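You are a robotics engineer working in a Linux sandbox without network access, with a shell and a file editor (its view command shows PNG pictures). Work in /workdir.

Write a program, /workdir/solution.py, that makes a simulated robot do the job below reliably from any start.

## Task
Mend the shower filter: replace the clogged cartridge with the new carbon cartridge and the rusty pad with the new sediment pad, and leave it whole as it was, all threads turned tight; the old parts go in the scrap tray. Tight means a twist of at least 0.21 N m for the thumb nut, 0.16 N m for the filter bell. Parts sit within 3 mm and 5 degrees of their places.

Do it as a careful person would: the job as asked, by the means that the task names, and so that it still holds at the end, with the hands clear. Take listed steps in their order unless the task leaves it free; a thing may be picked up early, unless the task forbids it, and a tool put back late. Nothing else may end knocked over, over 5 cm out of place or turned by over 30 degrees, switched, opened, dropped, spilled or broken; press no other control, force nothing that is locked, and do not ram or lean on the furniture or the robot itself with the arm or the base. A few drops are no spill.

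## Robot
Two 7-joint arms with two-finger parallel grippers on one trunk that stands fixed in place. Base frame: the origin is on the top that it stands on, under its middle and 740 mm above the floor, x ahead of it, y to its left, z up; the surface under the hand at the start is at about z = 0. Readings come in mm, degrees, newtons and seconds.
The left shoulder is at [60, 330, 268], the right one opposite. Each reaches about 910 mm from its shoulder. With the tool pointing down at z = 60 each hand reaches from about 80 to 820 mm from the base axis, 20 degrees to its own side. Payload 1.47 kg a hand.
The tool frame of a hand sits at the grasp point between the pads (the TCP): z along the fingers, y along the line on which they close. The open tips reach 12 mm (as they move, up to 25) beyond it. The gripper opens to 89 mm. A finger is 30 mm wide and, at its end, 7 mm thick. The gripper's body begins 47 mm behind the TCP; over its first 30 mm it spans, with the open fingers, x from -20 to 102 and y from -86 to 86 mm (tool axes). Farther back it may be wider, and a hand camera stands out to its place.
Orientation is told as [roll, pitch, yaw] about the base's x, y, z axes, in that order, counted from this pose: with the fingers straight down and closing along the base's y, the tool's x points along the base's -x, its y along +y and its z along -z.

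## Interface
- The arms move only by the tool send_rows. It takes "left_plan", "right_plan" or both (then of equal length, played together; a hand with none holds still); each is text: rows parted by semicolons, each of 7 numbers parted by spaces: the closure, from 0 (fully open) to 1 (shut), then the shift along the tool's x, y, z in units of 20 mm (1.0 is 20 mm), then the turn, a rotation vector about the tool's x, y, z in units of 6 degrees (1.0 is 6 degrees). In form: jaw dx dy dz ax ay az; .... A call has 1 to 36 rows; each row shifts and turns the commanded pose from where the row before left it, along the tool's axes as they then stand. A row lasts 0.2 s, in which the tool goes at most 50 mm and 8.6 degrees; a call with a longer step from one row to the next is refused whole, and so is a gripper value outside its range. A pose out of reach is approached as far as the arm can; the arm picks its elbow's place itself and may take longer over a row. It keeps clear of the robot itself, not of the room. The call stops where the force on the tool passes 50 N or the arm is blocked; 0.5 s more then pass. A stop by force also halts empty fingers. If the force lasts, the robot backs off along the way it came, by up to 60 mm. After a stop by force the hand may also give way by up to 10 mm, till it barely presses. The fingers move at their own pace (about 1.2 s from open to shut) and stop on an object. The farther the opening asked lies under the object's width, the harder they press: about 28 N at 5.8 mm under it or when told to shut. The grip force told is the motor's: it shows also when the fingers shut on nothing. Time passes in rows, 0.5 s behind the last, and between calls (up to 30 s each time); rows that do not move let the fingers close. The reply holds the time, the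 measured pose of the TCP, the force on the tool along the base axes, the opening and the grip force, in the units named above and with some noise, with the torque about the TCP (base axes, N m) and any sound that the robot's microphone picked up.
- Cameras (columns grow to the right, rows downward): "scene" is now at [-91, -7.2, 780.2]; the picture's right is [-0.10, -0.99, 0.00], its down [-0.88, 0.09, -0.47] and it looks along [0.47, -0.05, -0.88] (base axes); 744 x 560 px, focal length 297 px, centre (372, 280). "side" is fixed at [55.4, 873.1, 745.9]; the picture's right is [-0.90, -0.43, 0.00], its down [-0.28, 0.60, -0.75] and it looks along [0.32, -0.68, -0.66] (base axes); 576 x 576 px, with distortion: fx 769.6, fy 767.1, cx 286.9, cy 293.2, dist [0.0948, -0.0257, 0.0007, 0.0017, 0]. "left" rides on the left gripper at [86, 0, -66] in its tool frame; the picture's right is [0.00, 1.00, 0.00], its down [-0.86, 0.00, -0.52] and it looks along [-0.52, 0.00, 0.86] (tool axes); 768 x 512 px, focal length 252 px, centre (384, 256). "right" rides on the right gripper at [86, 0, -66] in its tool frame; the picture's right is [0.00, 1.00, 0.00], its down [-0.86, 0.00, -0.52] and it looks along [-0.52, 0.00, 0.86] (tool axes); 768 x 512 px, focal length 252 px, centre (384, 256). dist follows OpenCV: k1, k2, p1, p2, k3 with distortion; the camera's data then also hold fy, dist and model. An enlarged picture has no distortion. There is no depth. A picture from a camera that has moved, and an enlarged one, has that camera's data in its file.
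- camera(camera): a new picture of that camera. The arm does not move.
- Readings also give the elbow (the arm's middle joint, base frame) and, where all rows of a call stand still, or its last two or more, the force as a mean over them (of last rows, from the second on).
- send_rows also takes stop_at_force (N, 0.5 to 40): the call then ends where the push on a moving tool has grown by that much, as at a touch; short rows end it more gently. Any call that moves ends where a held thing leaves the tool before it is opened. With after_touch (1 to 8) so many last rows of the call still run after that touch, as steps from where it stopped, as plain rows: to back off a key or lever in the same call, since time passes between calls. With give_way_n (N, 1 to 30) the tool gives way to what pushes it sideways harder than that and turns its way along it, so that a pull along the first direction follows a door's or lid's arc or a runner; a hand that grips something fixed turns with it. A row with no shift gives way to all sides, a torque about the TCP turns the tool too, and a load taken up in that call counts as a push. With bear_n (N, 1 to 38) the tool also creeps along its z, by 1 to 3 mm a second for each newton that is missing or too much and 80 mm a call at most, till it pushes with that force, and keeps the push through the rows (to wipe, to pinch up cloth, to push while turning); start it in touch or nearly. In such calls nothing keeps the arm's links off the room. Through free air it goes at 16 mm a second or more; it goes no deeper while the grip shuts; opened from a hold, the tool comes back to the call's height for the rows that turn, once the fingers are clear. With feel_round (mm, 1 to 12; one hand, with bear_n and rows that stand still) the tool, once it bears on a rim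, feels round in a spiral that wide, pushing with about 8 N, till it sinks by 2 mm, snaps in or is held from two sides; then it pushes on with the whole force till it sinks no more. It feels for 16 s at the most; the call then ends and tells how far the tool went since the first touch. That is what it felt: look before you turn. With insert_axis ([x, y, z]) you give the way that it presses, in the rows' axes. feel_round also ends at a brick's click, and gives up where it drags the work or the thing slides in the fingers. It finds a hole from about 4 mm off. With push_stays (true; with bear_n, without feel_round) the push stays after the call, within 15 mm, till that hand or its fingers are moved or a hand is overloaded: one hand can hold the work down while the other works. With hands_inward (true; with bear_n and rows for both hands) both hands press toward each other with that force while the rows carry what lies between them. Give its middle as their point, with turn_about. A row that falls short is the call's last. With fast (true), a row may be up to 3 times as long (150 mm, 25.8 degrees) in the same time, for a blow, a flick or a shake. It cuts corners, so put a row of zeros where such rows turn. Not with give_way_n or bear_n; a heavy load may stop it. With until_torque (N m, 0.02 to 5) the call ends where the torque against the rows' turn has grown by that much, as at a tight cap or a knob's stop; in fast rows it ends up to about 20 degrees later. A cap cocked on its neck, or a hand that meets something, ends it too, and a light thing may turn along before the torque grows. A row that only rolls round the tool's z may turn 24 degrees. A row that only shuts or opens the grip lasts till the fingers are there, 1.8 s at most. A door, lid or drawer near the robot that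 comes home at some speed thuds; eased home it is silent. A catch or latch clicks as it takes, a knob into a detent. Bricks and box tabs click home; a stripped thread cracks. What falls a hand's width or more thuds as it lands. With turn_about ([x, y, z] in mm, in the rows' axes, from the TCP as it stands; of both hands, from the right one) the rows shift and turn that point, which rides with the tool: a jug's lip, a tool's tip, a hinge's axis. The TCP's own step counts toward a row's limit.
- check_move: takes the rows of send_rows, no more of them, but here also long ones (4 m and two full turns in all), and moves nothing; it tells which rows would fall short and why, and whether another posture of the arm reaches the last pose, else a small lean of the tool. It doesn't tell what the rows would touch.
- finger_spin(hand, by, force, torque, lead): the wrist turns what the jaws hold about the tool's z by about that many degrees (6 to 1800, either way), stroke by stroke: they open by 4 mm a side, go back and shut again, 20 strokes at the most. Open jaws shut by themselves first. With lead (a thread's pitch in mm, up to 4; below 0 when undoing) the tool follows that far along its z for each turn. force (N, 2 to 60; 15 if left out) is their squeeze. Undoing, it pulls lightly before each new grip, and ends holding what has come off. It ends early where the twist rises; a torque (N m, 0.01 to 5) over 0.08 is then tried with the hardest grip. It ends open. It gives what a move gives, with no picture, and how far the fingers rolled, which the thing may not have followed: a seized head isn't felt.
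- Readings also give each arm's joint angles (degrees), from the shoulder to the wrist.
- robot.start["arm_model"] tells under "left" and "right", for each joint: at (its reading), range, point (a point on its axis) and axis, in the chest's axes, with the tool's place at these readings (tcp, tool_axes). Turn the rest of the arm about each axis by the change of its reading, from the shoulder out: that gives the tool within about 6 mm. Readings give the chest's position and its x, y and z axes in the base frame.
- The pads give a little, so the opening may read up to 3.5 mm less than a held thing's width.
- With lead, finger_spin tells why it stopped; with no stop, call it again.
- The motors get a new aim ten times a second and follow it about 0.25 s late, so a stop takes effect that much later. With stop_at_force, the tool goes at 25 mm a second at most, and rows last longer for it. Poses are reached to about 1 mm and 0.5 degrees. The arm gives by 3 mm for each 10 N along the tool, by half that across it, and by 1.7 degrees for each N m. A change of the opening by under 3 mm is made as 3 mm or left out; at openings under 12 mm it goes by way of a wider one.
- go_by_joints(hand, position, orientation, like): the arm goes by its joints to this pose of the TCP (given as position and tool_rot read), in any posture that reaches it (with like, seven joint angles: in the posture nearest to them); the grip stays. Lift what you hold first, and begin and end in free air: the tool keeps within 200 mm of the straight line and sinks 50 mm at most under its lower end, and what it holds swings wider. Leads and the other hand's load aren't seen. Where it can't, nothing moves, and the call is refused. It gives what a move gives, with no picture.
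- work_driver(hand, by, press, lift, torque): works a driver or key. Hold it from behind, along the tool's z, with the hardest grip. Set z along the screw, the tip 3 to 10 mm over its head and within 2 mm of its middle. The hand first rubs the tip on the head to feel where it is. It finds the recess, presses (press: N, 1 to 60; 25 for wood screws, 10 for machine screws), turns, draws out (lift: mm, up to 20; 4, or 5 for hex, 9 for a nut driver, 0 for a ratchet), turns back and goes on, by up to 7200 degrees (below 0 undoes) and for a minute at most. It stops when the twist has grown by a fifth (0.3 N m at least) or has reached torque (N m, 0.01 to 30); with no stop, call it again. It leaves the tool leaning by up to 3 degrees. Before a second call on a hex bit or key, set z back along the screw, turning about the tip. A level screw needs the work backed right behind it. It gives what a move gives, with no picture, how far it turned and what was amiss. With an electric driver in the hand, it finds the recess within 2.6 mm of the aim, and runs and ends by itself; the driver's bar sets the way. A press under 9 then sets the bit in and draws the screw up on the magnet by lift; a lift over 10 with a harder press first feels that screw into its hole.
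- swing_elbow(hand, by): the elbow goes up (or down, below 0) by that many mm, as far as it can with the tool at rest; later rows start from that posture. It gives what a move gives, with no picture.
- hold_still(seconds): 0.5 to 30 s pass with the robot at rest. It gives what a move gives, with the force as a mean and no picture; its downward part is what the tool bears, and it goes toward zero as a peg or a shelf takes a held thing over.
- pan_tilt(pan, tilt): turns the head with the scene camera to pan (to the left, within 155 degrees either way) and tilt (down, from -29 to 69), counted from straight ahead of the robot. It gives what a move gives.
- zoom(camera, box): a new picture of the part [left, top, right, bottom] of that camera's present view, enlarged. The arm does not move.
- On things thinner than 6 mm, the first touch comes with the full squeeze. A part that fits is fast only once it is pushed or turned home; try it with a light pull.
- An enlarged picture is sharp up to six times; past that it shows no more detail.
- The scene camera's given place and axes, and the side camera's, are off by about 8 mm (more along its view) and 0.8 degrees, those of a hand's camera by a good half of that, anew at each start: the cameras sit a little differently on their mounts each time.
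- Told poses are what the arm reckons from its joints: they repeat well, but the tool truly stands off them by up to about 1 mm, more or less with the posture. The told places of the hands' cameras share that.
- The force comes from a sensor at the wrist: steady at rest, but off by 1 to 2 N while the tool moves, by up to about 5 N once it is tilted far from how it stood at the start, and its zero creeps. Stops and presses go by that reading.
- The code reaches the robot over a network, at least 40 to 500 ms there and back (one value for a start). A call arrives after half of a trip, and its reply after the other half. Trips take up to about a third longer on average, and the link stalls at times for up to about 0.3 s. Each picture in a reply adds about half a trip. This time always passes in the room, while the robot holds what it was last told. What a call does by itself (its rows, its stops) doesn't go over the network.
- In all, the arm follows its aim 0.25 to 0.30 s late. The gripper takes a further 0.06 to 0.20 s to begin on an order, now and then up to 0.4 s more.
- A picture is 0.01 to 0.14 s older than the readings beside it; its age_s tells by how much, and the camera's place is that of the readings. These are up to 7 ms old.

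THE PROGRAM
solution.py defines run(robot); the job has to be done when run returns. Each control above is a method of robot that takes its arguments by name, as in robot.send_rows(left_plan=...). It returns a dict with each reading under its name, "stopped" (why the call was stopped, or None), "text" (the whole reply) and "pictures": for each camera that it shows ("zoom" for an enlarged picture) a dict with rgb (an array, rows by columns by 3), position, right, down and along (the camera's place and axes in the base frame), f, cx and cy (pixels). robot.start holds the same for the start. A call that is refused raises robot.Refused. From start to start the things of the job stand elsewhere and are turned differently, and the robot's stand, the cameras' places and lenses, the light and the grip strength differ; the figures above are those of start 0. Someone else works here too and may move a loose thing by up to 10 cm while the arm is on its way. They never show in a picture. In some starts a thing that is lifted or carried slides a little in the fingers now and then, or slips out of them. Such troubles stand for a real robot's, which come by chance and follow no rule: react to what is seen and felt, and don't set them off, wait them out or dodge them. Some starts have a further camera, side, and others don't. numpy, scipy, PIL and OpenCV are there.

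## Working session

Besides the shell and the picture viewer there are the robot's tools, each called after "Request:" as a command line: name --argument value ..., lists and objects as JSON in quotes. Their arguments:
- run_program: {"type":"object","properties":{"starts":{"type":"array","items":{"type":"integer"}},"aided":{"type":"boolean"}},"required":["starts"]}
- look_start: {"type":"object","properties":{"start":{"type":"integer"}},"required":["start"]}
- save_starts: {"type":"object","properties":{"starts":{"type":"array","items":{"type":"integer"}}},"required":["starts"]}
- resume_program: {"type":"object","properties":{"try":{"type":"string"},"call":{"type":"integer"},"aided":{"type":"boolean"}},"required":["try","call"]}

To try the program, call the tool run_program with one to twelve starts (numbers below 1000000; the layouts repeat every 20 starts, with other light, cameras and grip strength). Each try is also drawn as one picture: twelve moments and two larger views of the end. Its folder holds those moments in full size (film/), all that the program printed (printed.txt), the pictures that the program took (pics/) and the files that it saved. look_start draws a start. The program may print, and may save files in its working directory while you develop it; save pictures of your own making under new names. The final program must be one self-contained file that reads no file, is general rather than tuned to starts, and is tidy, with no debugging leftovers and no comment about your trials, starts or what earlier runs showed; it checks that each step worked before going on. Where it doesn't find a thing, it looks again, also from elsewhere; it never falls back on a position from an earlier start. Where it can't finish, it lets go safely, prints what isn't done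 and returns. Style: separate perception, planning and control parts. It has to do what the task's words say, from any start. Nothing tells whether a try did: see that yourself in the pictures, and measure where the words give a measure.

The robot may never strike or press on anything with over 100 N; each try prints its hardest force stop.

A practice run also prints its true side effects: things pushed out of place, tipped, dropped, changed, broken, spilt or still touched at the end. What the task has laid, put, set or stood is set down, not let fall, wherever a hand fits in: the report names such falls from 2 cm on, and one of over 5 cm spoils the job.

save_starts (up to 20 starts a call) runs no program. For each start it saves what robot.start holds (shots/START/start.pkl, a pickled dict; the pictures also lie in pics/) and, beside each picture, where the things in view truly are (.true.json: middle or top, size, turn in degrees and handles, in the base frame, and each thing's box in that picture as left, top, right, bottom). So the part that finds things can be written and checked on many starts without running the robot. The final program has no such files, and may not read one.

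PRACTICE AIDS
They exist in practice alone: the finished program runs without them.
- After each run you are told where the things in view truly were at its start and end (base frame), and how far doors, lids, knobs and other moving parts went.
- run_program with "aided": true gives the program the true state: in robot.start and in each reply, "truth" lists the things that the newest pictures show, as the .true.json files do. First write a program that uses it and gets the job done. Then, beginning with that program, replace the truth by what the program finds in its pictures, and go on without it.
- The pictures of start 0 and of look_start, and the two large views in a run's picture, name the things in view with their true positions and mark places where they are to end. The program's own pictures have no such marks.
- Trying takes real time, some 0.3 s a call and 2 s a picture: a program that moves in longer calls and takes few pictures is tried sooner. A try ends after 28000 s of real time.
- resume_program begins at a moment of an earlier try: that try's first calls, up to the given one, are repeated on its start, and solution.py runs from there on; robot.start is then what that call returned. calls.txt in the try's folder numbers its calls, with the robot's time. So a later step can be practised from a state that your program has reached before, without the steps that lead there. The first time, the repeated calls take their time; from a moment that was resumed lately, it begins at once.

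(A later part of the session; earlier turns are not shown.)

```bash
cd /workdir && wc -l src/*.py && cat src/a_geometry.py src/b_things.py
```

```text
  119 src/a_geometry.py
  179 src/b_things.py
  358 src/c_perception.py
  292 src/d_planning.py
  202 src/e_control.py
  427 src/f_job.py
 1577 total
"""Mend the shower filter.

The file has five parts: geometry, the things of the job, perception, planning
and control, and last the job itself. Lengths are in mm, angles in degrees.
"""
import contextlib
import functools
import itertools
import math
import re
from dataclasses import dataclass, replace

import cv2
import numpy as np
from scipy import ndimage
from scipy.spatial.transform import Rotation

# =============================================================================
# Geometry
# =============================================================================

UP = np.array([0.0, 0.0, 1.0])
TOOL_DOWN = np.diag([-1.0, 1.0, -1.0])


def turn(vector):
    """Rotation matrix of a rotation vector in degrees."""
    return Rotation.from_rotvec(np.array(vector, float), degrees=True).as_matrix()


def turn_vector(matrix):
    return Rotation.from_matrix(matrix).as_rotvec(degrees=True)


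def swing(start, end):
    """The least rotation that takes one unit vector to another."""
    axis = np.cross(start, end)
    size = np.linalg.norm(axis)
    return turn(axis / size * angle(start, end)) if size > 1e-9 else np.eye(3)


def angle(a, b):
    return math.degrees(math.acos(np.clip(np.dot(a, b), -1, 1)))


def bearing(vector):
    return math.degrees(math.atan2(vector[1], vector[0]))


def heading(degrees):
    return np.array([math.cos(math.radians(degrees)), math.sin(math.radians(degrees)), 0.0])


def circle(radius, count=36):
    return radius * np.array([heading(360 * k / count) for k in range(count)])


def wrap(degrees):
    return (degrees + 180) % 360 - 180


def flat_distance(a, b):
    return math.hypot(a[0] - b[0], a[1] - b[1])


class Pose:
    """A place p and axes R (as columns)."""

    def __init__(self, p=(0, 0, 0), R=None):
        self.p = np.array(p, float)
        self.R = np.eye(3) if R is None else np.array(R, float)

    def __matmul__(self, other):
        return Pose(self.p + self.R @ other.p, self.R @ other.R)

    def __call__(self, points):
        return np.asarray(points, float) @ self.R.T + self.p

    def inverse(self):
        return Pose(-self.R.T @ self.p, self.R.T)

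    def local(self, points):
        return (np.asarray(points, float) - self.p) @ self.R

    def moved(self, shift):
        return Pose(self.p + shift, self.R)

    def raised(self, height):
        return self.moved(UP * height)

    def at_height(self, z):
        return Pose([self.p[0], self.p[1], z], self.R)

    def nudged(self, change):
        """Shifted and turned in its own axes by six numbers."""
        return self @ Pose(change[:3], turn(change[3:]))

    @property
    def axis(self):
        return self.R[:, 2]

    @property
    def yaw(self):
        return bearing(self.R[:, 0])

    @property
    def tilt(self):
        return min(angle(self.axis, UP), angle(self.axis, -UP))


def upright(x, y, z=0.0, yaw=0.0):
    return Pose([x, y, z], turn([0, 0, yaw]))


def tool_down(point, azimuth):
    """The tool pointing down, with its camera toward the azimuth."""
    return Pose(point, turn([0, 0, azimuth - 180]) @ TOOL_DOWN)


# =============================================================================
# The things of the job
# =============================================================================


@dataclass(frozen=True)
class Cylinder:
    """A cylinder on the z axis. `seen` names the edges that show in pictures."""
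    radius: float
    foot: float
    top: float
    seen: str = "top foot side"

    def edges(self, eye):
        """Points on its edges as seen from the eye, and their tangents."""
        edges = []
        for name, z in (("top", self.top), ("foot", self.foot)):
            if name in self.seen:
                a = np.linspace(0, 2 * np.pi, int(24 + 2 * self.radius), endpoint=False)
                ring = np.c_[np.cos(a), np.sin(a), 0 * a]
                edges.append((ring * self.radius + UP * z, np.cross(UP, ring)))
        distance = math.hypot(eye[0], eye[1])
        if "side" in self.seen and distance > 1.2 * self.radius:
            line = np.outer(np.arange(self.foot + 1.5, self.top - 1, 3), UP)
            aside = math.degrees(math.acos(self.radius / distance))
            for way in (bearing(eye) - aside, bearing(eye) + aside):
                edges.append((line + self.radius * heading(way), 0 * line + UP))
        return edges

    def hides(self, points, eye):
        ray = eye - points
        rise = np.where(abs(ray[:, 2]) < 1e-6, 1e-6, ray[:, 2])
        ends = (np.array([[self.foot + 0.2], [self.top - 0.2]]) - points[:, 2]) / rise
        first, last = np.maximum(ends.min(0), 0), np.minimum(ends.max(0), 1)
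        along = -(points[:, :2] * ray[:, :2]).sum(1) / ((ray[:, :2] ** 2).sum(1) + 1e-9)
        nearest = points[:, :2] + np.clip(along, first, last)[:, None] * ray[:, :2]
        return (first < last) & (np.hypot(*nearest.T) < self.radius - 0.05)

    def gap(self, points):
        aside = np.hypot(points[:, 0], points[:, 1]) - self.radius
        return np.maximum(aside, np.maximum(points[:, 2] - self.top, self.foot - points[:, 2]))


@dataclass(frozen=True)
class Box:
    """A box about the z axis, hollow if it has a wall. Its top or its silhouette shows."""
    half_x: float
    half_y: float
    foot: float
    top: float
    seen: str = "top"
    wall: float = 0.0

    def edges(self, eye):
        edges = []
        for side in range(4 if self.seen else 0):
            out, half = (self.half_y, self.half_x) if side % 2 else (self.half_x, self.half_y)
            normal, tangent = heading(90 * side), heading(90 * side + 90)
            z = self.foot if self.seen == "silhouette" and eye @ normal > out else self.top
            line = np.outer(np.linspace(-0.85, 0.85, 26) * half, tangent)
            edges.append((line + out * normal + UP * z, 0 * line + tangent))
        return edges

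    def hides(self, points, eye):
        return np.zeros(len(points), bool)

    def gap(self, points):
        aside = np.maximum(abs(points[:, 0]) - self.half_x, abs(points[:, 1]) - self.half_y)
        if self.wall:
            aside = np.maximum(aside, -aside - self.wall)
        return np.maximum(aside, points[:, 2] - self.top)


def lifted(shape, height, **changes):
    return tuple(replace(solid, foot=solid.foot + height, top=solid.top + height, **changes)
                 for solid in shape)


@dataclass(frozen=True)
class Colour:
    """Log ratios to the table's wood: red to green, blue to green, and brightness."""
    mean: tuple
    spread: tuple

    def likeness(self, tones):
        return np.exp(-0.5 * (((tones - self.mean) / self.spread) ** 2).sum(-1))


WOOD = Colour((0.0, 0.0, 0.0), (0.09, 0.1, 0.45))
WHITE = Colour((-0.09, 0.15, 0.33), (0.06, 0.06, 0.2))
PAPER = Colour((-0.08, 0.13, 0.05), (0.06, 0.06, 0.25))
GREY = Colour((-0.1, 0.17, -0.15), (0.06, 0.07, 0.4))
BLUE = Colour((-0.5, 0.6, -0.35), (0.22, 0.22, 0.4))
TEAL = Colour((-0.58, 0.12, -0.05), (0.22, 0.12, 0.4))
ORANGE = Colour((0.42, -0.42, -0.3), (0.18, 0.25, 0.4))
TAN = Colour((0.04, -0.11, -0.3), (0.06, 0.09, 0.2))
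RED = Colour((0.8, 0.15, -0.8), (0.35, 0.15, 0.6))


@dataclass(frozen=True, eq=False)
class Part:
    """A round part of the filter. Its frame is at the middle of its foot, z up its axis."""
    name: str
    shape: tuple
    colour: Colour
    face: tuple          # inner radius, outer radius and height of its coloured upper face
    seat: float          # height of its foot in the whole filter
    height: float
    width: float         # across the place where it is gripped
    tips: float          # height of the finger tips over its foot when gripped
    pitch: float = 0.0   # of its thread
    thread: float = 0.0  # how far over the seat its foot meets the thread
    tight: float = 0.0   # the least twist, in N m

    @property
    def radius(self):
        return max(solid.radius for solid in self.shape)

    def middle(self, pose):
        return pose(UP * self.height / 2)

    def lowest(self, pose):
        return (self.middle(pose)[2] - self.height / 2 * abs(pose.axis[2])
                - self.radius * math.hypot(*pose.axis[:2]))

    @property
    def bulk(self):
        """The middle of what shows of it."""
        return Pose(UP * np.mean([(s.foot + s.top) / 2 for s in self.shape if s.seen]))


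def disc(name, colour, height, seat):
    shape = (Cylinder(24.9, 0.7, height - 0.7), Cylinder(6.6, 0.7, height - 0.7, "top foot"))
    return Part(name, shape, colour, (7, 25, height), seat, height, width=50, tips=2.5)


def cartridge(name, colour):
    shape = (Cylinder(24.9, 0.8, 5.4, "top foot"), Cylinder(24.3, 6.4, 36, "foot side"),
             Cylinder(24.9, 36.6, 41.3, "top foot"), Cylinder(6.6, 0.7, 41.3, "top"))
    return Part(name, shape, colour, (7, 25, 42), seat=46, height=42, width=50, tips=21)


OLD_CARTRIDGE = cartridge("clogged cartridge", TAN)
NEW_CARTRIDGE = cartridge("new carbon cartridge", BLUE)
RING = disc("mineral ring", TEAL, height=16, seat=88)
OLD_PAD = disc("rusty pad", ORANGE, height=12, seat=104)
NEW_PAD = disc("new sediment pad", WHITE, height=12, seat=104)
NUT = Part("thumb nut", (Cylinder(14.6, 0.7, 13.3), Cylinder(4.4, 0.7, 13.5, "top")),
           GREY, (4.6, 14.5, 14), seat=116, height=14, width=29, tips=3,
           pitch=1.25, thread=11, tight=0.21)
BELL = Part("filter bell",
            (Cylinder(34, 0, 12, ""), Cylinder(31.5, 12, 101, ""),
             Cylinder(32.5, 101, 103.8, "top foot"), Cylinder(16.7, 108, 128.8, "top side"),
             Cylinder(14.75, 128.8, 131, "top")),
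            WHITE, (0, 32, 106), seat=36, height=131, width=33.5, tips=115.5,
            pitch=2.5, thread=7.5, tight=0.16)

STEM_TOP = 128.0
BASE = (Box(58.6, 40.9, 0, 8), Box(66, 12, 0, 34, ""), Cylinder(35, 8, 46, ""))
STEM = (Cylinder(6, 46, 113, "side"), Cylinder(4, 113, 127, "side"),
        Cylinder(3, 127, STEM_TOP, "top"))
TRAY_FLOOR = 4.0
TRAY = (Box(79, 59, 5, 29.5, "silhouette", wall=4),)
BOARD_TOP = 8.0
BOARD = (Box(45, 85, 0, BOARD_TOP),)
LEAFLET = (Box(148.5, 210, -150, 0),)
LEAFLET_FACE = Pose(R=turn([0, -63, 0])) @ Pose([148.5, 0, 0])


def filter_shape(parts):
    """The head with these parts on it. Discs have play on the stem, so they only hide."""
    if BELL in parts:
        return BASE + lifted(BELL.shape, BELL.seat)
    shape = BASE + STEM
    for part in parts:
        shape += lifted(part.shape, part.seat, **({} if part.pitch else {"seen": ""}))
    return shape
```

```bash
cd /workdir && cat src/c_perception.py
```

```text
# =============================================================================
# Perception
# =============================================================================

CELL = 2.0
TABLE = np.stack(np.meshgrid(np.arange(-60, 520, CELL), np.arange(-520, 620, CELL), [0.0],
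                             indexing="ij"), -1)[:, :, 0]

# How firmly a fit holds on to its first guess: x, y, z and the turns about them.
FREE_PART = np.array([0.01, 0.01, 0.01, 0.02, 0.02, 1e3])
LEVEL = np.array([0.01, 0.01, 0.01, 1e4, 1e4, 0.01])
STANDING = np.array([0.01, 0.01, 3.0, 40.0, 40.0, 0.01])
ON_TABLE = np.array([0.01, 0.01, 1e3, 1e4, 1e4, 0.01])
MOUNT = np.array([0.02, 0.02, 0.02, 1.0, 1.0, 1.0])


def picture_pose(picture):
    axes = np.c_[picture["right"], picture["down"], picture["along"]]
    return Pose(picture["position"], Rotation.from_matrix(axes).as_matrix())


def sample(image, pixels):
    pixels = np.clip(pixels, -9, 9999).astype(np.float32)
    return cv2.remap(image, pixels[..., 0], pixels[..., 1], cv2.INTER_LINEAR,
                     borderMode=cv2.BORDER_REPLICATE)


def table_from(x):
    return TABLE[TABLE[:, 0, 0] >= x]


def cell_of(points):
    index = np.round((points[..., :2] - TABLE[0, 0, :2]) / CELL).astype(int)
    index = np.clip(index, 0, np.array(TABLE.shape[:2]) - 1)
    return index[..., 0], index[..., 1]


class View:
    """A picture, with its camera's told place corrected by the error of the mount."""

    def __init__(self, picture, mount, wood=None):
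        self.told = picture_pose(picture)
        self.pose = self.told @ mount
        self.focus = picture["f"]
        self.centre = np.array([picture["cx"], picture["cy"]]) - 0.5
        self.rgb = np.asarray(picture["rgb"], np.float32)[..., :3]
        self.lab = cv2.cvtColor(self.rgb / 255, cv2.COLOR_RGB2Lab) * np.float32([1, 1.5, 1.5])
        self.smooth = cv2.GaussianBlur(self.lab, (0, 0), 1.0)
        self.wood = self.table_colour() if wood is None else wood
        red, green, blue = np.moveaxis(np.log((self.rgb + 2) / (np.float32(self.wood) + 2)), -1, 0)
        self.tones = np.stack([red - green, blue - green, green], -1)

    def project(self, points, pose=None):
        local = (pose or self.pose).local(points)
        return self.centre + self.focus * local[..., :2] / np.maximum(local[..., 2:], 1)

    def scale(self, points):
        """Pixels for each mm at these points."""
        return self.focus / np.maximum(self.pose.local(points)[..., 2], 1)

    def shows(self, points):
        pixels = self.project(points)
        return ((pixels > 2) & (pixels < np.array(self.rgb.shape[1::-1]) - 3)).all(-1)

    def table_colour(self):
        near = TABLE[(abs(TABLE[..., 0] - 170) < 120) & (abs(TABLE[..., 1]) < 260)][::7]
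        return np.median(sample(self.rgb, self.project(near[self.shows(near)])[None])[0], 0)

    def tones_at(self, points):
        return sample(self.tones, self.project(points))

    def likeness(self, colour, points):
        return colour.likeness(self.tones_at(points)) * self.shows(points)

    def outline(self, shape, pose):
        """A shape's visible edges: own points, pixels, normals in the picture, scales."""
        eye = pose.local(self.pose.p)
        points, tangents = map(np.vstack, zip(*(e for solid in shape for e in solid.edges(eye))))
        hidden = np.any([solid.hides(points, eye) for solid in shape], 0)
        keep = ~hidden & self.shows(pose(points))
        points, tangents = points[keep], tangents[keep]
        pixels = self.project(pose(points))
        along = self.project(pose(points + 0.1 * tangents)) - pixels
        normals = along[:, ::-1] * [-1, 1] / (np.linalg.norm(along, axis=1)[:, None] + 1e-9)
        return points, pixels, normals, self.scale(pose(points))


class Edges:
    """The edges that a view has within some mm of a shape's outline."""

    def __init__(self, view, shape, pose, reach):
        self.view = view
        self.points, pixels, self.normals, self.scales = view.outline(shape, pose)
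        self.pixels, self.weights = pixels, np.zeros(len(pixels))
        if len(pixels) == 0:
            return
        width = max(reach * np.median(self.scales), 2.5)
        steps = np.arange(-math.ceil(width) - 1, math.ceil(width) + 1.1, 0.5)
        lines = pixels[:, None] + steps[:, None] * self.normals[:, None]
        along = self.normals[:, None, ::-1] * [-2, 2]
        profile = sum(sample(view.smooth, lines + k * along) for k in (-1, 0, 1)) / 3
        slope = np.linalg.norm(profile[:, 2:] - profile[:, :-2], axis=2)
        before, here, after = slope[:, :-2], slope[:, 1:-1], slope[:, 2:]
        peaks = (here >= before) & (here > after) & (here > 0.7)
        merit = peaks * np.sqrt(here) * np.exp(-(steps[2:-2] / width) ** 2)
        best = np.arange(len(pixels)), merit.argmax(1)
        bend = np.minimum(before[best] - 2 * here[best] + after[best], -1e-6)
        offset = steps[2:-2][best[1]] + np.clip(0.25 * (before[best] - after[best]) / bend, -1, 1)
        self.pixels = pixels + offset[:, None] * self.normals
        self.weights = peaks[best] * np.minimum(here[best] / 3, 1)

    def misses(self, pose, camera=None):
        """How far, in mm, the outline at this pose lies from the edges."""
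        pixels = self.view.project(pose(self.points), camera)
        return ((pixels - self.pixels) * self.normals).sum(1) / self.scales

    def support(self, pose):
        """The share of the outline that lies on an edge."""
        close = abs(self.misses(pose)) < np.maximum(0.5, 1.2 / self.scales)
        return (close * np.minimum(2 * self.weights, 1)).sum() / max(len(close), 40)


@dataclass
class Fit:
    pose: Pose
    support: float


def solve(misses, weights, stiffness, change, tolerance):
    """Robust Gauss-Newton steps; the stiffness draws the change toward zero."""
    for _ in range(4):
        now = misses(change)
        slopes = np.array([misses(change + d) - now for d in 1e-3 * np.eye(len(change))]) / 1e-3
        trust = weights / (1 + (now / tolerance) ** 2)
        change = change - np.linalg.solve((slopes * trust) @ slopes.T + np.diag(stiffness),
                                          slopes @ (trust * now) + stiffness * change)
    return change


def refine(view, shape, guess, stiffness, reaches=(3, 2, 1.2, 0.8, 0.8)):
    """Draw a shape's outline onto the edges near it."""
    change = np.zeros(6)
    for reach in reaches:
        edges = Edges(view, shape, guess.nudged(change), reach)
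        change = solve(lambda c: edges.misses(guess.nudged(c)), edges.weights, stiffness,
                       change, reach / 3)
    pose = guess.nudged(change)
    return Fit(pose, edges.support(pose))


def align(view, shape, guesses, span, step=1.0):
    """Slide each guess level over the picture to where its outline meets the most edges."""
    size = step * float(view.scale(guesses[0].p))
    blurred = cv2.GaussianBlur(view.lab, (0, 0), max(0.8 * size, 0.8))
    slopes = [cv2.Sobel(blurred, -1, *order) * (max(size, 1) / 8) for order in ((1, 0), (0, 1))]
    line = np.arange(-span, span + 0.1, step)
    shifts = np.stack(np.meshgrid(line, line, [0.0]), -1).reshape(-1, 3)
    fits = []
    for guess in guesses:
        points, _, normals, _ = view.outline(shape, guess)
        if len(points) < 20:
            continue
        few = slice(None, None, 1 + len(points) // 130)
        moved = guess(points[few]) + shifts[:, None]
        across, down = (sample(slope, view.project(moved)) for slope in slopes)
        x, y = normals[few].T[..., None].astype(np.float32)
        strength = np.maximum(np.linalg.norm(across * x + down * y, axis=2)
                              - np.linalg.norm(across * y - down * x, axis=2), 0)
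        scores = (strength / (strength + 2) * view.shows(moved)).mean(1)
        fits.append(Fit(guess.moved(shifts[scores.argmax()]), scores.max()))
    return [fit.pose for fit in sorted(fits, key=lambda fit: -fit.support)]


def best_fit(view, shape, guesses, stiffness, span, step=1.0, tries=3):
    poses = align(view, shape, guesses, span, step)[:tries]
    fits = [refine(view, shape, pose, stiffness) for pose in poses]
    return max(fits, key=lambda fit: fit.support, default=Fit(guesses[0], 0.0))


def has_colour(view, part, pose):
    """Whether the part has its hue just under its face; enlarged pictures differ in brightness."""
    inner, outer, height = part.face
    ring = pose(circle((inner + 2 * outer) / 3) + UP * (height - 3))
    tones = np.median(view.tones_at(ring[None])[0], 0)
    return part.colour.likeness(np.r_[tones[:2], part.colour.mean[2]]) > 0.05


def tipped(part, pose, tilt, ways):
    """The pose tipped about the part's upper face, in so many directions."""
    face = Pose(UP * part.face[2])
    return [pose @ face @ Pose(R=turn(tilt * heading(360 * k / ways))) @ face.inverse()
            for k in range(ways)]


def slipped(part, pose, axis):
    """The pose, and what it may become by sliding down or swinging about the grip's axis."""
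    pivot = Pose(pose(UP * (part.tips + part.height) / 2))
    swung = [pivot @ Pose(R=turn(by * axis)) @ pivot.inverse() @ pose
             for by in (0, -8, 8, -18, 18, -30, 30, -45, 45)]
    return swung + [other.raised(-by) for other in swung[:3] for by in (6, 12, 18)]


def measure_part(view, part, guesses, span, axis=UP):
    """The pose of a part near one of the guesses, or None.

    A part that may as well be square to the axis, or on its seat, is taken to be so.
    """
    fit = best_fit(view, part.shape, guesses, FREE_PART, span, tries=9)
    if fit.support < 0.6 or not has_colour(view, part, fit.pose):
        return None
    square = Pose(fit.pose(UP * part.height) - axis * part.height,
                  swing(fit.pose.axis, axis) @ fit.pose.R)
    square = refine(view, part.shape, square, LEVEL, (2, 1.2, 0.8))
    if angle(fit.pose.axis, axis) > 3 and square.support < fit.support - 0.05:
        return fit.pose
    if abs(square.pose.p[2] - part.seat) < 2:
        square = refine(view, part.shape, square.pose.at_height(part.seat), ON_TABLE, (2, 1.2, 0.8))
    return square.pose


def grounded(view, part, pose):
    """The pose drawn along the line of sight till the part touches the table."""
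    sight = view.pose.p - (pose @ part.bulk).p
    return pose.moved(-sight * part.lowest(pose) / sight[2])


def find_toppled(view, part, guess):
    """The pose of a part that leans or lies where the guess shows in the view, or None.

    The nut is left out: seen from the side it looks like any grey corner.
    """
    if part is NUT:
        return None
    bulk = (guess @ part.bulk).p
    guesses = [grounded(view, part, Pose(bulk, turn(tilt * heading(way))) @ part.bulk.inverse())
               for tilt in (30, 50, 70, 90) for way in range(0, 360, 18)]
    fit = best_fit(view, part.shape, guesses, FREE_PART, 24, 2.0, tries=9)
    return fit.pose if fit.support > 0.76 and has_colour(view, part, fit.pose) else None


def measure_head(view, stack, guess):
    """The pose of the head with these parts on it, close to the guess, or None."""
    guesses = [upright(*guess.p[:2], yaw=guess.yaw + by) for by in range(-16, 17, 4)]
    fit = best_fit(view, filter_shape(stack), guesses, STANDING, 8)
    return fit.pose if fit.support > 0.5 else None


def find_head(view, near, span):
    """The head's rough pose, by the outline of its foot plate, or None."""
    guesses = [upright(*near[:2], yaw=yaw) for yaw in range(0, 180, 6)]
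    fit = best_fit(view, BASE + (Cylinder(33, 46, 140, ""),), guesses, LEVEL, span, 3.0)
    return upright(*fit.pose.p[:2], yaw=fit.pose.yaw) if fit.support > 0.5 else None


def calibrate(views, shape, guess):
    """The error of a hand camera's mount, from views of one standing thing, or None."""
    loose = np.array([0.01, 0.01, 0.01, 1.0, 1.0, 0.1])
    heights = [guess.raised(z) for z in (-10, -5, 0, 5, 10)]
    poses = [best_fit(view, shape, heights, loose, 18).pose for view in views]
    change = np.zeros(12)
    for reach in (6, 2, 1.5, 1.2, 0.8, 0.8):
        edges = [Edges(view, shape, pose, min(reach, 2)) for view, pose in zip(views, poses)]

        def misses(c):
            mount, pose = Pose().nudged(c[:6]), guess.nudged(c[6:])
            return np.concatenate([e.misses(pose, e.view.told @ mount) for e in edges])

        weights = np.concatenate([e.weights for e in edges])
        stiffness = np.r_[MOUNT, STANDING * [1, 1, 1e4, 1, 1, 1]]
        change = solve(misses, weights, stiffness, change, reach / 3)
        mount, poses = Pose().nudged(change[:6]), [guess.nudged(change[6:])] * len(views)
        for view in views:
            view.pose = view.told @ mount
    good = np.median([e.support(poses[0]) for e in edges]) > 0.6
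    return mount if good else None


def sightings(view, part, foot, most=4):
    """Places in a wide view where a face of the part's size and colour shows, best first."""
    inner, outer, height = part.face
    radii = np.hypot(*np.mgrid[-24:25, -24:25]) * CELL
    face = (radii > inner + 1) & (radii < outer - 1)
    around = (radii > outer + 3) & (radii < outer + 11)
    hole = radii < inner - 1
    pattern = face / face.sum() - 0.8 * around / around.sum() - 0.25 * hole / max(hole.sum(), 1)
    score = cv2.filter2D(view.likeness(part.colour, TABLE + UP * (foot + height)), -1, pattern)
    peaks = (score == ndimage.maximum_filter(score, int(2 * outer / CELL))) & (score > 0.1)
    return [Pose(p + UP * foot) for p in TABLE[peaks][np.argsort(-score[peaks])]][:most]


def measure_tray(view, guess, span=14):
    guesses = [guess.nudged([0, 0, 0, 0, 0, by]) for by in (0, -4, 4)]
    fit = best_fit(view, TRAY, guesses, ON_TABLE, span, 2.0)
    floor = fit.pose(np.mgrid[-60:61:10, -40:41:10, 15:16].T.reshape(1, -1, 3))
    return fit.pose if fit.support > 0.3 and view.likeness(RED, floor).mean() > 0.25 else None


def find_tray(view):
    """The largest red patch of the tray's size."""
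    labels, count = ndimage.label(view.likeness(RED, TABLE + UP * 25) > 0.2)
    for label in 1 + np.argsort(-np.bincount(labels.ravel())[1:])[:min(count, 3)]:
        middle, sides, yaw = cv2.minAreaRect(TABLE[labels == label][:, :2].astype(np.float32))
        if 135 < max(sides) < 200 and 95 < min(sides) < 150:
            return measure_tray(view, upright(*middle, yaw=yaw + 90 * (sides[0] < sides[1])))
    return None


def find_board(view, near):
    guesses = [upright(*near[:2], yaw=yaw) for yaw in range(-24, 25, 4)]
    fit = best_fit(view, BOARD, guesses, ON_TABLE, 100, 3.0)
    return fit.pose if fit.support > 0.4 else None


def find_leaflet(view):
    """The pose of the leaflet's face: paper inside its outline, none just outside."""
    def grid(xs, ys):
        return LEAFLET_FACE(np.stack(np.meshgrid(xs, ys, [0.0]), -1).reshape(-1, 3))

    inside = np.vstack([grid([-141, -132], np.linspace(-200, 200, 12)),
                        grid(np.linspace(-120, 60, 6), [-203, 203])])
    outside = np.vstack([grid([-156, -170], np.linspace(-200, 200, 12)),
                         grid(np.linspace(-120, 60, 6), [-222, 222])])
    places = table_from(220)[::2, ::4].reshape(-1, 1, 3)
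    paper = np.pad(PAPER.likeness(view.tones)[1:-1, 1:-1], 1)
    best = Fit(None, 0.35)
    for yaw in range(-24, 25, 3):
        within, without = (sample(paper, view.project(places + upright(0, 0, yaw=yaw)(points)))
                           for points in (inside, outside))
        scores = within.mean(1) - without.mean(1)
        if scores.max() > best.support:
            best = Fit(upright(*places[scores.argmax(), 0, :2], yaw=yaw) @ LEAFLET_FACE,
                       scores.max())
    return best.pose


def shadow_of(view, shape, pose):
    """The cells of the table that a thing covers in a view."""
    points = []
    for solid in shape:
        eye = pose.local(view.pose.p)
        points += [edge[0] for z in (solid.foot, solid.top)
                   for edge in replace(solid, top=z, seen="top").edges(eye)]
    rays = pose(np.vstack(points)) - view.pose.p
    ground = view.pose.p - rays * (view.pose.p[2] / np.minimum(rays[:, 2:], -1))
    mask = np.zeros(TABLE.shape[:2], np.uint8)
    cv2.fillConvexPoly(mask, cv2.convexHull(np.stack(cell_of(ground)[::-1], -1)), 1)
    return ndimage.binary_dilation(mask, iterations=8)


def map_table(view, things):
    """For each cell, how far it is to the end of the bare wood and to unknown clutter."""
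    wood = view.likeness(WOOD, TABLE) > 0.15
    known = np.any([shadow_of(view, shape, pose) for shape, pose in things], 0)
    clutter = ndimage.binary_opening(~wood & ~known & view.shows(TABLE), iterations=5)
    return (CELL * ndimage.distance_transform_edt(ndimage.binary_closing(wood, iterations=2)),
            CELL * ndimage.distance_transform_edt(~clutter))
```

```bash
cd /workdir && cat src/d_planning.py src/e_control.py
```

```text
# =============================================================================
# Planning
# =============================================================================

ASIDE, IN_TRAY, ON_FILTER = "aside", "in the scrap tray", "on the filter"
STEPS = ((BELL, ASIDE), (NUT, ASIDE), (OLD_PAD, IN_TRAY), (RING, ASIDE), (OLD_CARTRIDGE, IN_TRAY),
         (NEW_CARTRIDGE, ON_FILTER), (RING, ON_FILTER), (NEW_PAD, ON_FILTER), (NUT, ON_FILTER),
         (BELL, ON_FILTER))

SIDE = {"left": 1, "right": -1}
FULL_OPENING = 89.0
MOST_ROLL = 140
PLAY = 17          # how much wider than a part the fingers open
SQUEEZE = 8        # how much narrower they are told to shut: the full force, and no snapping to
STAND_OFF = 45     # how far back from a grip the hand stops for a last look
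LEANS = (0, -10, 10, -20, 20, -32, 32, -45, 45, -62, 62)    # of the tool from a part's axis
SLIGHT_LEAN = 25
CLUTTER_TOP = 80
MIDDLE = np.array([270.0, 0.0, 0.0])    # of the room that the arms work in
ROBOT = (((Cylinder(70, 0, 300),), Pose([60, 330, 0])),
         ((Cylinder(70, 0, 300),), Pose([60, -330, 0])),
         ((Box(55, 35, 0, 700),), Pose()))


class Scene:
    """What is known of the things on the table."""

    def __init__(self):
        self.stack = [OLD_CARTRIDGE, RING, OLD_PAD, NUT, BELL]
        self.loose = {NEW_CARTRIDGE: None, NEW_PAD: None}
        self.head = self.tray = self.board = self.leaflet = None
        self.bare = self.clutter = None

    def seat_of(self, part):
        return upright(*self.head(UP * (part.seat + part.height))[:2], part.seat)

    def pose_of(self, part):
        return self.seat_of(part) if self.head and part in self.stack else self.loose.get(part)

    def on_stem(self, pose):
        return flat_distance(pose.p, self.head.p) < 8 and pose.p[2] > 30

    def in_tray(self, part, pose):
        x, y, _ = self.tray.local(part.middle(pose))
        return abs(x) < TRAY[0].half_x - 15 and abs(y) < TRAY[0].half_y - 15

    def may_rest(self, part, pose):
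        """Whether there is something under a part seen at this pose."""
        on_clutter = self.clutter is not None and self.clutter[cell_of(pose.p)] < part.radius
        highest = STEM_TOP + 4 if self.on_stem(pose) else CLUTTER_TOP if on_clutter else 16
        return -14 < part.lowest(pose) < highest

    def remove(self, part):
        self.loose.pop(part, None)
        self.stack = [other for other in self.stack if other is not part]

    def put(self, part, pose):
        self.remove(part)
        if pose and self.on_stem(pose) and abs(pose.p[2] - part.seat) < 1 and pose.tilt < 3:
            self.stack.append(part)
        else:
            self.loose[part] = pose

    def things(self, but=None, head=True):
        """The shapes and poses of the things that stand up from the table."""
        things = [(part.shape, pose) for part, pose in self.loose.items() if part is not but]
        things += [(TRAY, self.tray), (LEAFLET, self.leaflet)]
        things += [(filter_shape(self.stack), self.head)] if head else []
        return [(shape, pose) for shape, pose in things if pose]

    def clear_level(self):
        """The height from which on anything may be carried over the filter and the parts."""
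        tops = [part.seat + part.height for part in self.stack]
        tops += [pose.p[2] + part.height for part, pose in self.loose.items() if pose]
        return 20 + max(tops + [BELL.height])


def shoulder(hand):
    return np.array([60.0, 330.0 * SIDE[hand], 268.0])


def azimuth(tool):
    return bearing(swing(tool.axis, -UP) @ tool.R[:, 0])


def roll_of(hand, tool):
    """How far the hand's camera is turned from facing away from the shoulder."""
    return wrap(azimuth(tool) - bearing(tool.p - shoulder(hand)))


def are_close(one, other, distance, degrees):
    miss = one.inverse() @ other
    return np.linalg.norm(miss.p) < distance and np.linalg.norm(turn_vector(miss.R)) < degrees


def rolled(tool, degrees):
    return tool @ Pose(R=turn([0, 0, degrees]))


def may_reach(hand, tool):
    wrist = tool([0, 0, -247]) - shoulder(hand)
    stretch = math.hypot(math.hypot(*wrist[:2]) - 76, wrist[2])
    return 104 < stretch < 645 and abs(roll_of(hand, tool)) <= MOST_ROLL


def path(hand, start, end, stride=45.0, twist=8.0):
    """Poses along a straight line, turning the way that keeps the wrist within its range."""
    swept = wrap(bearing(end.p - shoulder(hand)) - bearing(start.p - shoulder(hand)))
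    turned = swept + roll_of(hand, end) - roll_of(hand, start)
    count = math.ceil(max(np.linalg.norm(end.p - start.p) / stride,
                          (abs(turned) + 1.3 * angle(start.axis, end.axis)) / twist, 1))
    poses = []
    for share in np.linspace(0, 1, count + 1)[1:]:
        axis = start.axis + share * (end.axis - start.axis)
        tool = tool_down(start.p + share * (end.p - start.p), azimuth(start) + share * turned)
        poses.append(Pose(tool.p, swing(-UP, axis / np.linalg.norm(axis)) @ tool.R))
    return poses


def safe_height(scene, load, tilt):
    """The height of the TCP at which the fingers and their load pass over everything."""
    return scene.clear_level() + 26 + (load.tips if load else 0) + tilt / 2


def way_over(scene, start, end, load):
    """The two corners of the way up, across at a safe height, and down."""
    height = safe_height(scene, load, max(start.tilt, end.tilt))
    if flat_distance(start.p, end.p) < 10 and abs(wrap(azimuth(end) - azimuth(start))) < 10:
        height = max(start.p[2], end.p[2])
    return [pose.at_height(max(pose.p[2], height)) for pose in (start, end)]


def stand_off(tool):
    """The pose from which the open fingers slide down past what they are to grip."""
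    way = UP - (UP @ tool.R[:, 1]) * tool.R[:, 1]
    return tool.moved(STAND_OFF * way / np.linalg.norm(way))


def tip_reach(opening):
    """How far the finger tips stand beyond the TCP; they swing forward as they shut."""
    return math.sqrt(55 ** 2 - (35.5 - (FULL_OPENING - opening) / 2) ** 2) - 30


def hand_points(opening):
    """Points on the fingers, their links, the camera and the wrist, in the tool's axes."""
    tip, inner = tip_reach(opening), opening / 2
    blocks = (((-15, 15), (inner, inner + 8), (tip - 17, tip)),
              ((-15, 15), (inner, inner + 17), (tip - 45, tip - 17)),
              ((-20, 20), (inner, inner + 42), (-77, tip - 45)),
              ((20, 102), (0, 25), (-100, -47)),
              ((-45, 45), (0, 55), (-200, -77)))
    half = np.vstack([np.mgrid[x[0]:x[1]:4j, y[0]:y[1]:3j, z[0]:z[1]:3j].reshape(3, -1).T
                      for x, y, z in blocks])
    return np.vstack([half, half * [1, -1, 1]])


def gaps(things, points):
    """How far each point is from the nearest of the things."""
    nearest = np.full(len(points), np.inf)
    for shape, pose in things:
        local = pose.local(points)
        nearest = np.min([nearest] + [solid.gap(local) for solid in shape], 0)
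    return nearest


def clearances(scene, tools, part, at_head):
    """For each pose, the room of the open and the shut hand: to things, and to clutter."""
    own = np.vstack([hand_points(part.width), hand_points(part.width + PLAY)])
    points = np.array([tool(own) for tool in tools]).reshape(-1, 3)
    room = gaps(scene.things(but=part, head=not at_head), points)
    room[points[:, 2] < 1] = -1
    if scene.board:
        over_board = gaps([(BOARD, scene.board)], points * [1, 1, 0]) < 3
        room[over_board & (points[:, 2] < BOARD_TOP + 1)] = -1
    clutter = np.maximum(scene.clutter[cell_of(points)], points[:, 2] - CLUTTER_TOP)
    return room.reshape(len(tools), -1).min(1), clutter.reshape(len(tools), -1).min(1)


def ranked(scene, hand, now, options, part, at_head):
    """Of (tool pose, cost) options, the poses with room for the hand, best first."""
    options = [(tool, cost) for tool, cost in options if may_reach(hand, tool)]
    if not options:
        return []
    tools = [tool for tool, _ in options]
    room, clutter = clearances(scene, tools, part, at_head)
    rolls = np.array([roll_of(hand, tool) for tool in tools])
    costs = (np.array([cost for _, cost in options]) + 2 * np.maximum(16 - room, 0)
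             + 2 * np.maximum(12 - clutter, 0) + (rolls / 40) ** 2
             + abs(rolls - roll_of(hand, now)) / 30)
    return [tools[k] for k in np.argsort(costs) if room[k] > 2]


def grip_on(part, lean, higher):
    """The tool in the part's axes. Fingers that lean hold the part near their lower corner."""
    return (Pose(UP * (part.tips + higher), TOOL_DOWN @ turn([0, lean, 0]))
            @ Pose([np.clip(lean / 4, -12, 12), 0, -tip_reach(part.width)]))


def grips(scene, hand, now, part, pose):
    """Tool poses that take the part where it is and could stand it upright, best first."""
    at_head = scene.on_stem(pose)
    most = 0 if at_head else SLIGHT_LEAN if pose.tilt < SLIGHT_LEAN else 90
    options = []
    for lean, higher in itertools.product(LEANS, (0,) if at_head else (0, 3)):
        grip = grip_on(part, lean, higher)
        if abs(lean) <= most and grip(hand_points(part.width))[:, 2].min() > 1.2:
            tools = [pose @ upright(0, 0, yaw=spin) @ grip for spin in range(0, 360, 15)]
            options += [(tool, 2.5 * abs(lean) + 4 * higher + (tool.tilt / 6) ** 2)
                        for tool in tools if angle(tool.axis, -UP) < 70]
    return ranked(scene, hand, now, options, part, at_head)


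def free_spots(scene, part, most=12):
    """(Place, cost) on bare wood, out of the way of the work that is still to come."""
    points = table_from(70)[::5, ::5].reshape(-1, 3)
    points = points[scene.bare[cell_of(points)] > part.radius + 8]
    if scene.board:
        points = points[gaps([(BOARD, scene.board)], points) > part.radius + 10]
    shares = [scene.clutter[cell_of(points)] / 60, gaps(ROBOT, points) / (75 + part.height / 2)]
    for shape, pose in scene.things(but=part):
        tall = part is BELL or shape is BELL.shape
        shares.append(gaps([(shape, pose)], points) / (120 if tall else 70))
    fits = gaps(scene.things(but=part), points) > part.radius + 12
    costs = (150 * (1 - np.minimum(np.min(shares, 0), 1))
             + np.linalg.norm(points - scene.head.p, axis=1) / 15
             + np.maximum(abs(points[:, 0] - MIDDLE[0]) - 130, 0) / 4)
    spots = []
    for k in np.argsort(costs):
        if fits[k] and all(flat_distance(points[k], spot) > 35 for spot, _ in spots):
            spots.append((points[k], costs[k]))
    return spots[:most]


def tray_slots(scene, part):
    """(Place, cost) on the tray's floor; the ends come first, to leave room for another."""
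    others = [other.middle(pose) for other, pose in scene.loose.items()
              if pose and other is not part]
    slots = [(scene.tray([x, y, TRAY_FLOOR]), abs(abs(x) - 35) + abs(y) / 3)
             for x in (-43, -35, -20, 0, 20, 35, 43) for y in (-20, 0, 20)]
    return [slot for slot in slots if all(flat_distance(slot[0], p) > 58 for p in others)]


def placings(scene, hand, now, part, hold, goal):
    """Tool poses that leave the held part upright at the goal, best first."""
    if goal == ON_FILTER:
        places = [(scene.seat_of(part).p, 0)]
    else:
        places = tray_slots(scene, part) if goal == IN_TRAY else free_spots(scene, part)
    options = [(upright(*place, spin) @ hold.inverse(), cost)
               for place, cost in places for spin in range(0, 360, 20)]
    return ranked(scene, hand, now, options, part, goal == ON_FILTER)


def placing_at(place, now, hold):
    """The tool pose, turned as little as may be from now, that stands the held part here."""
    held = now @ hold
    return Pose(place, swing(held.axis, UP) @ held.R) @ hold.inverse()


def next_stop(part, hold, goal):
    """The goal, or aside for a new grip if the part sits too askew in the fingers for it."""
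    if goal == ON_FILTER and part.pitch:
        return goal if hold.tilt < 3.5 and math.hypot(*hold.p[:2]) < 3 else ASIDE
    return goal if hold.tilt < SLIGHT_LEAN else ASIDE


def rolls_with_room(scene, hand, tool, part, way):
    """The tool rolled on in steps of 10 degrees, for as long as the hand has room."""
    count = int((MOST_ROLL + way * roll_of(hand, tool)) / 10)
    tools = [rolled(tool, way * 10 * k) for k in range(count + 1)]
    room, _ = clearances(scene, tools, part, at_head=True)
    return tools[:int(np.argmin(np.r_[room[1:] > 8, False])) + 1]


def calibration_poses(hand, head):
    """Tool poses round the filter, at several heights and on and off its axis."""
    poses = []
    for roll, height, aside in ((110, 310, 0), (110, 225, 0), (55, 245, 60), (0, 225, 0),
                                (-25, 300, -60), (-55, 225, 0), (-110, 235, 40)):
        tool = tool_down(head.p + UP * height, bearing(head.p - shoulder(hand)) + roll)
        poses.append(tool @ Pose([0, aside, 0]))
    return poses if hand == "right" else poses[::-1]


def viewpoints(hand):
    """Tool poses that look over the table: the first takes in all of it."""
    others = [np.array(point) for point in ((300, 150, 380), (280, -130, 380), (330, 330, 400))]
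    return [tool_down([220, 0, 400], 180)] + [
        tool_down(point, bearing(point - shoulder(hand)) + roll)
        for point, roll in zip(others, (-60 * SIDE[hand], 0, 60 * SIDE[hand]))]


# =============================================================================
# Control
# =============================================================================


class Mishap(Exception):
    """A step did not work; it can be tried again."""


class OutOfReach(Mishap):
    """The arm at work cannot get there."""


class Arm:
    """One arm with its gripper and camera."""

    MOST_ROWS = 36
    PARKED = ([250, 600, 440], 30, [40, -55, -42, 101, -39, 120, 20])
    READY = ([300, 100, 400], -44, [44, -20, 0, 108, 0, 91, 0])

    def __init__(self, robot, hand):
        self.robot, self.hand = robot, hand
        self.closure = 0.0
        self.load = self.hold = None    # the part in the fingers, and its pose in the tool's axes
        self.mount = self.wood = None
        self.camera = self.picture = None
        self.read(robot.start)

    # ---- readings

    def call(self, control, **arguments):
        try:
            return getattr(self.robot, control)(**arguments)
        except self.robot.Refused as refusal:
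            raise Mishap(f"the robot refused: {refusal}") from refusal

    def read(self, reply):
        def reading(name):
            return reply[f"{self.hand}_{name}"]

        rotation = Rotation.from_euler("xyz", reading("tool_rot"), degrees=True)
        self.pose = Pose(reading("position"), rotation.as_matrix() @ TOOL_DOWN)
        self.opening = reading("grip_width")
        self.torque = reading("ft_torque")[2]

    @property
    def load_pose(self):
        return self.pose @ self.hold

    def holds(self, part):
        return -4.5 < self.opening - part.width < 4

    def look(self):
        """The camera's whole picture."""
        self.send([Pose()])
        self.picture = self.call("camera", camera=self.hand)["pictures"][self.hand]
        self.camera = self.pose.inverse() @ picture_pose(self.picture)
        view = View(self.picture, self.mount or Pose(), self.wood)
        self.wood = view.wood
        return view

    def zoom(self, points, margin):
        """An enlarged picture of the points and so many mm round them."""
        size = np.array(self.picture["rgb"].shape[1::-1])
        local = (self.pose @ self.camera @ (self.mount or Pose())).local(np.atleast_2d(points))
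        scales = self.picture["f"] / np.maximum(local[:, 2:], 20)
        pixels = [self.picture["cx"], self.picture["cy"]] + local[:, :2] * scales
        low, high = (pixels - margin * scales).min(0), (pixels + margin * scales).max(0)
        box = size * np.clip(max((high - low) / size), 1 / 6, 1)
        corner = np.clip((low + high - box) / 2, 0, size - box)
        reply = self.call("zoom", camera=self.hand, box=[int(v) for v in (*corner, *(corner + box))])
        return View(reply["pictures"]["zoom"], self.mount or Pose(), self.wood)

    # ---- rows

    def plan(self, steps):
        rows = ([self.closure, *(step.p / 20), *(turn_vector(step.R) / 6)] for step in steps)
        return {f"{self.hand}_plan": ";".join(" ".join(f"{v:.4f}" for v in row) for row in rows)}

    def steps(self, poses):
        return [before.inverse() @ after for before, after in zip([self.pose] + poses, poses)]

    def send(self, steps, **options):
        """Play steps in the tool's axes; True if the robot stopped them."""
        for first in range(0, len(steps), self.MOST_ROWS):
            reply = self.call("send_rows", **self.plan(steps[first:first + self.MOST_ROWS]),
                              **options)
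            self.read(reply)
            if self.load and not self.holds(self.load):
                raise Mishap(f"the {self.load.name} left the fingers")
            if reply["stopped"]:
                return True
            if any("out of reach" in key for key in reply):
                raise OutOfReach("the arm fell short")
        return False

    def reaches(self, poses):
        """How many of the poses the arm would reach, one after the other."""
        reply = self.call("check_move", **self.plan(self.steps(poses)))
        short = re.search(r"\d+", reply.get(f"{self.hand} hand would fall short", ""))
        return int(short.group()) - 1 if short else len(poses)

    def can_follow(self, corners):
        poses = [pose for start, end in zip([self.pose] + corners, corners)
                 for pose in path(self.hand, start, end, stride=400, twist=60)]
        return self.reaches(poses) == len(poses)

    # ---- moves

    def move(self, end):
        """A move through free air."""
        if are_close(self.pose, end, 2, 1):
            return
        if self.send(self.steps(path(self.hand, self.pose, end))):
            raise Mishap("the hand was stopped on its way")

    def feel_to(self, end, stride=5.0, force=4.0):
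        """A slow move that ends at a touch; True if it did."""
        return self.send(self.steps(path(self.hand, self.pose, end, stride)), stop_at_force=force)

    def settle(self, end):
        """Take out what a move has left of its error, and come to rest."""
        for _ in range(3):
            if are_close(self.pose, end, 0.6, 0.35):
                break
            self.send(self.steps(path(self.hand, self.pose, end)) + [Pose()])

    def roll(self, degrees, pitch=0.0, step=23.0, **options):
        """Roll about the tool's z, following a thread; True if the robot stopped it."""
        count = math.ceil(abs(degrees) / step)
        by = degrees / count
        return self.send([Pose(UP * pitch * by / 360, turn(UP * by))] * count, **options)

    def roll_to(self, end):
        degrees = roll_of(self.hand, self.pose) - roll_of(self.hand, end)
        if abs(degrees) > 5 and self.roll(degrees):
            raise Mishap("the hand was stopped as it turned")
        self.settle(end)

    def go_by_joints(self, posture):
        (x, y, z), facing, joints = posture
        side = SIDE[self.hand]
        self.read(self.call("go_by_joints", hand=self.hand, position=[x, side * y, z],
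                            orientation=[0, 0, wrap(side * facing - 180)], like=joints))

    def rise(self, height, force=None):
        """Go up, by feel if a force is given; where the arm falls short, inward as well."""
        for inward in (0, 50):
            end = self.pose.moved(inward * heading(bearing(MIDDLE - self.pose.p)))
            with contextlib.suppress(OutOfReach):
                if self.pose.p[2] > height - 2:
                    return
                if not force and not inward:
                    self.move(end.at_height(height))
                elif self.feel_to(end.at_height(height), force=force or 4):
                    raise Mishap("the hand is held back on its way up")

    # ---- fingers

    def open(self, width):
        self.load = self.hold = None
        closure = max(1 - width / FULL_OPENING, 0)
        if closure != self.closure:
            self.closure = closure
            self.send([Pose()])

    def grip(self, part, pose):
        """Shut the fingers on the part that stands at this pose."""
        self.closure = 1 - (part.width - SQUEEZE) / FULL_OPENING
        self.send([Pose()])
        if not self.holds(part):
            raise Mishap(f"the fingers missed the {part.name}")
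        self.load, self.hold = part, self.pose.inverse() @ pose

    # ---- threads

    def pulls_free(self):
        """Whether the held part comes along with a light pull."""
        start = self.pose.p[2]
        for _ in range(3):
            if self.send([Pose(-UP)] * 5, stop_at_force=4):
                break
            if self.pose.p[2] > start + 3.5:
                return True
        return False

    def press_and_roll(self, degrees):
        """Roll slowly while bearing down, so that the loose head keeps its place."""
        self.roll(degrees, step=2, bear_n=8, give_way_n=2)

    def tighten(self, least, zero):
        """Creep on till the twist has been over the least for some steps; True if it was."""
        twists, steps_over = [0.0, 0.0], 0
        for _ in range(18):
            self.press_and_roll(3)
            twists.append(self.torque - zero)
            steps_over += np.median(twists[-3:]) > least
            if steps_over == 4:
                return True
        return False
```

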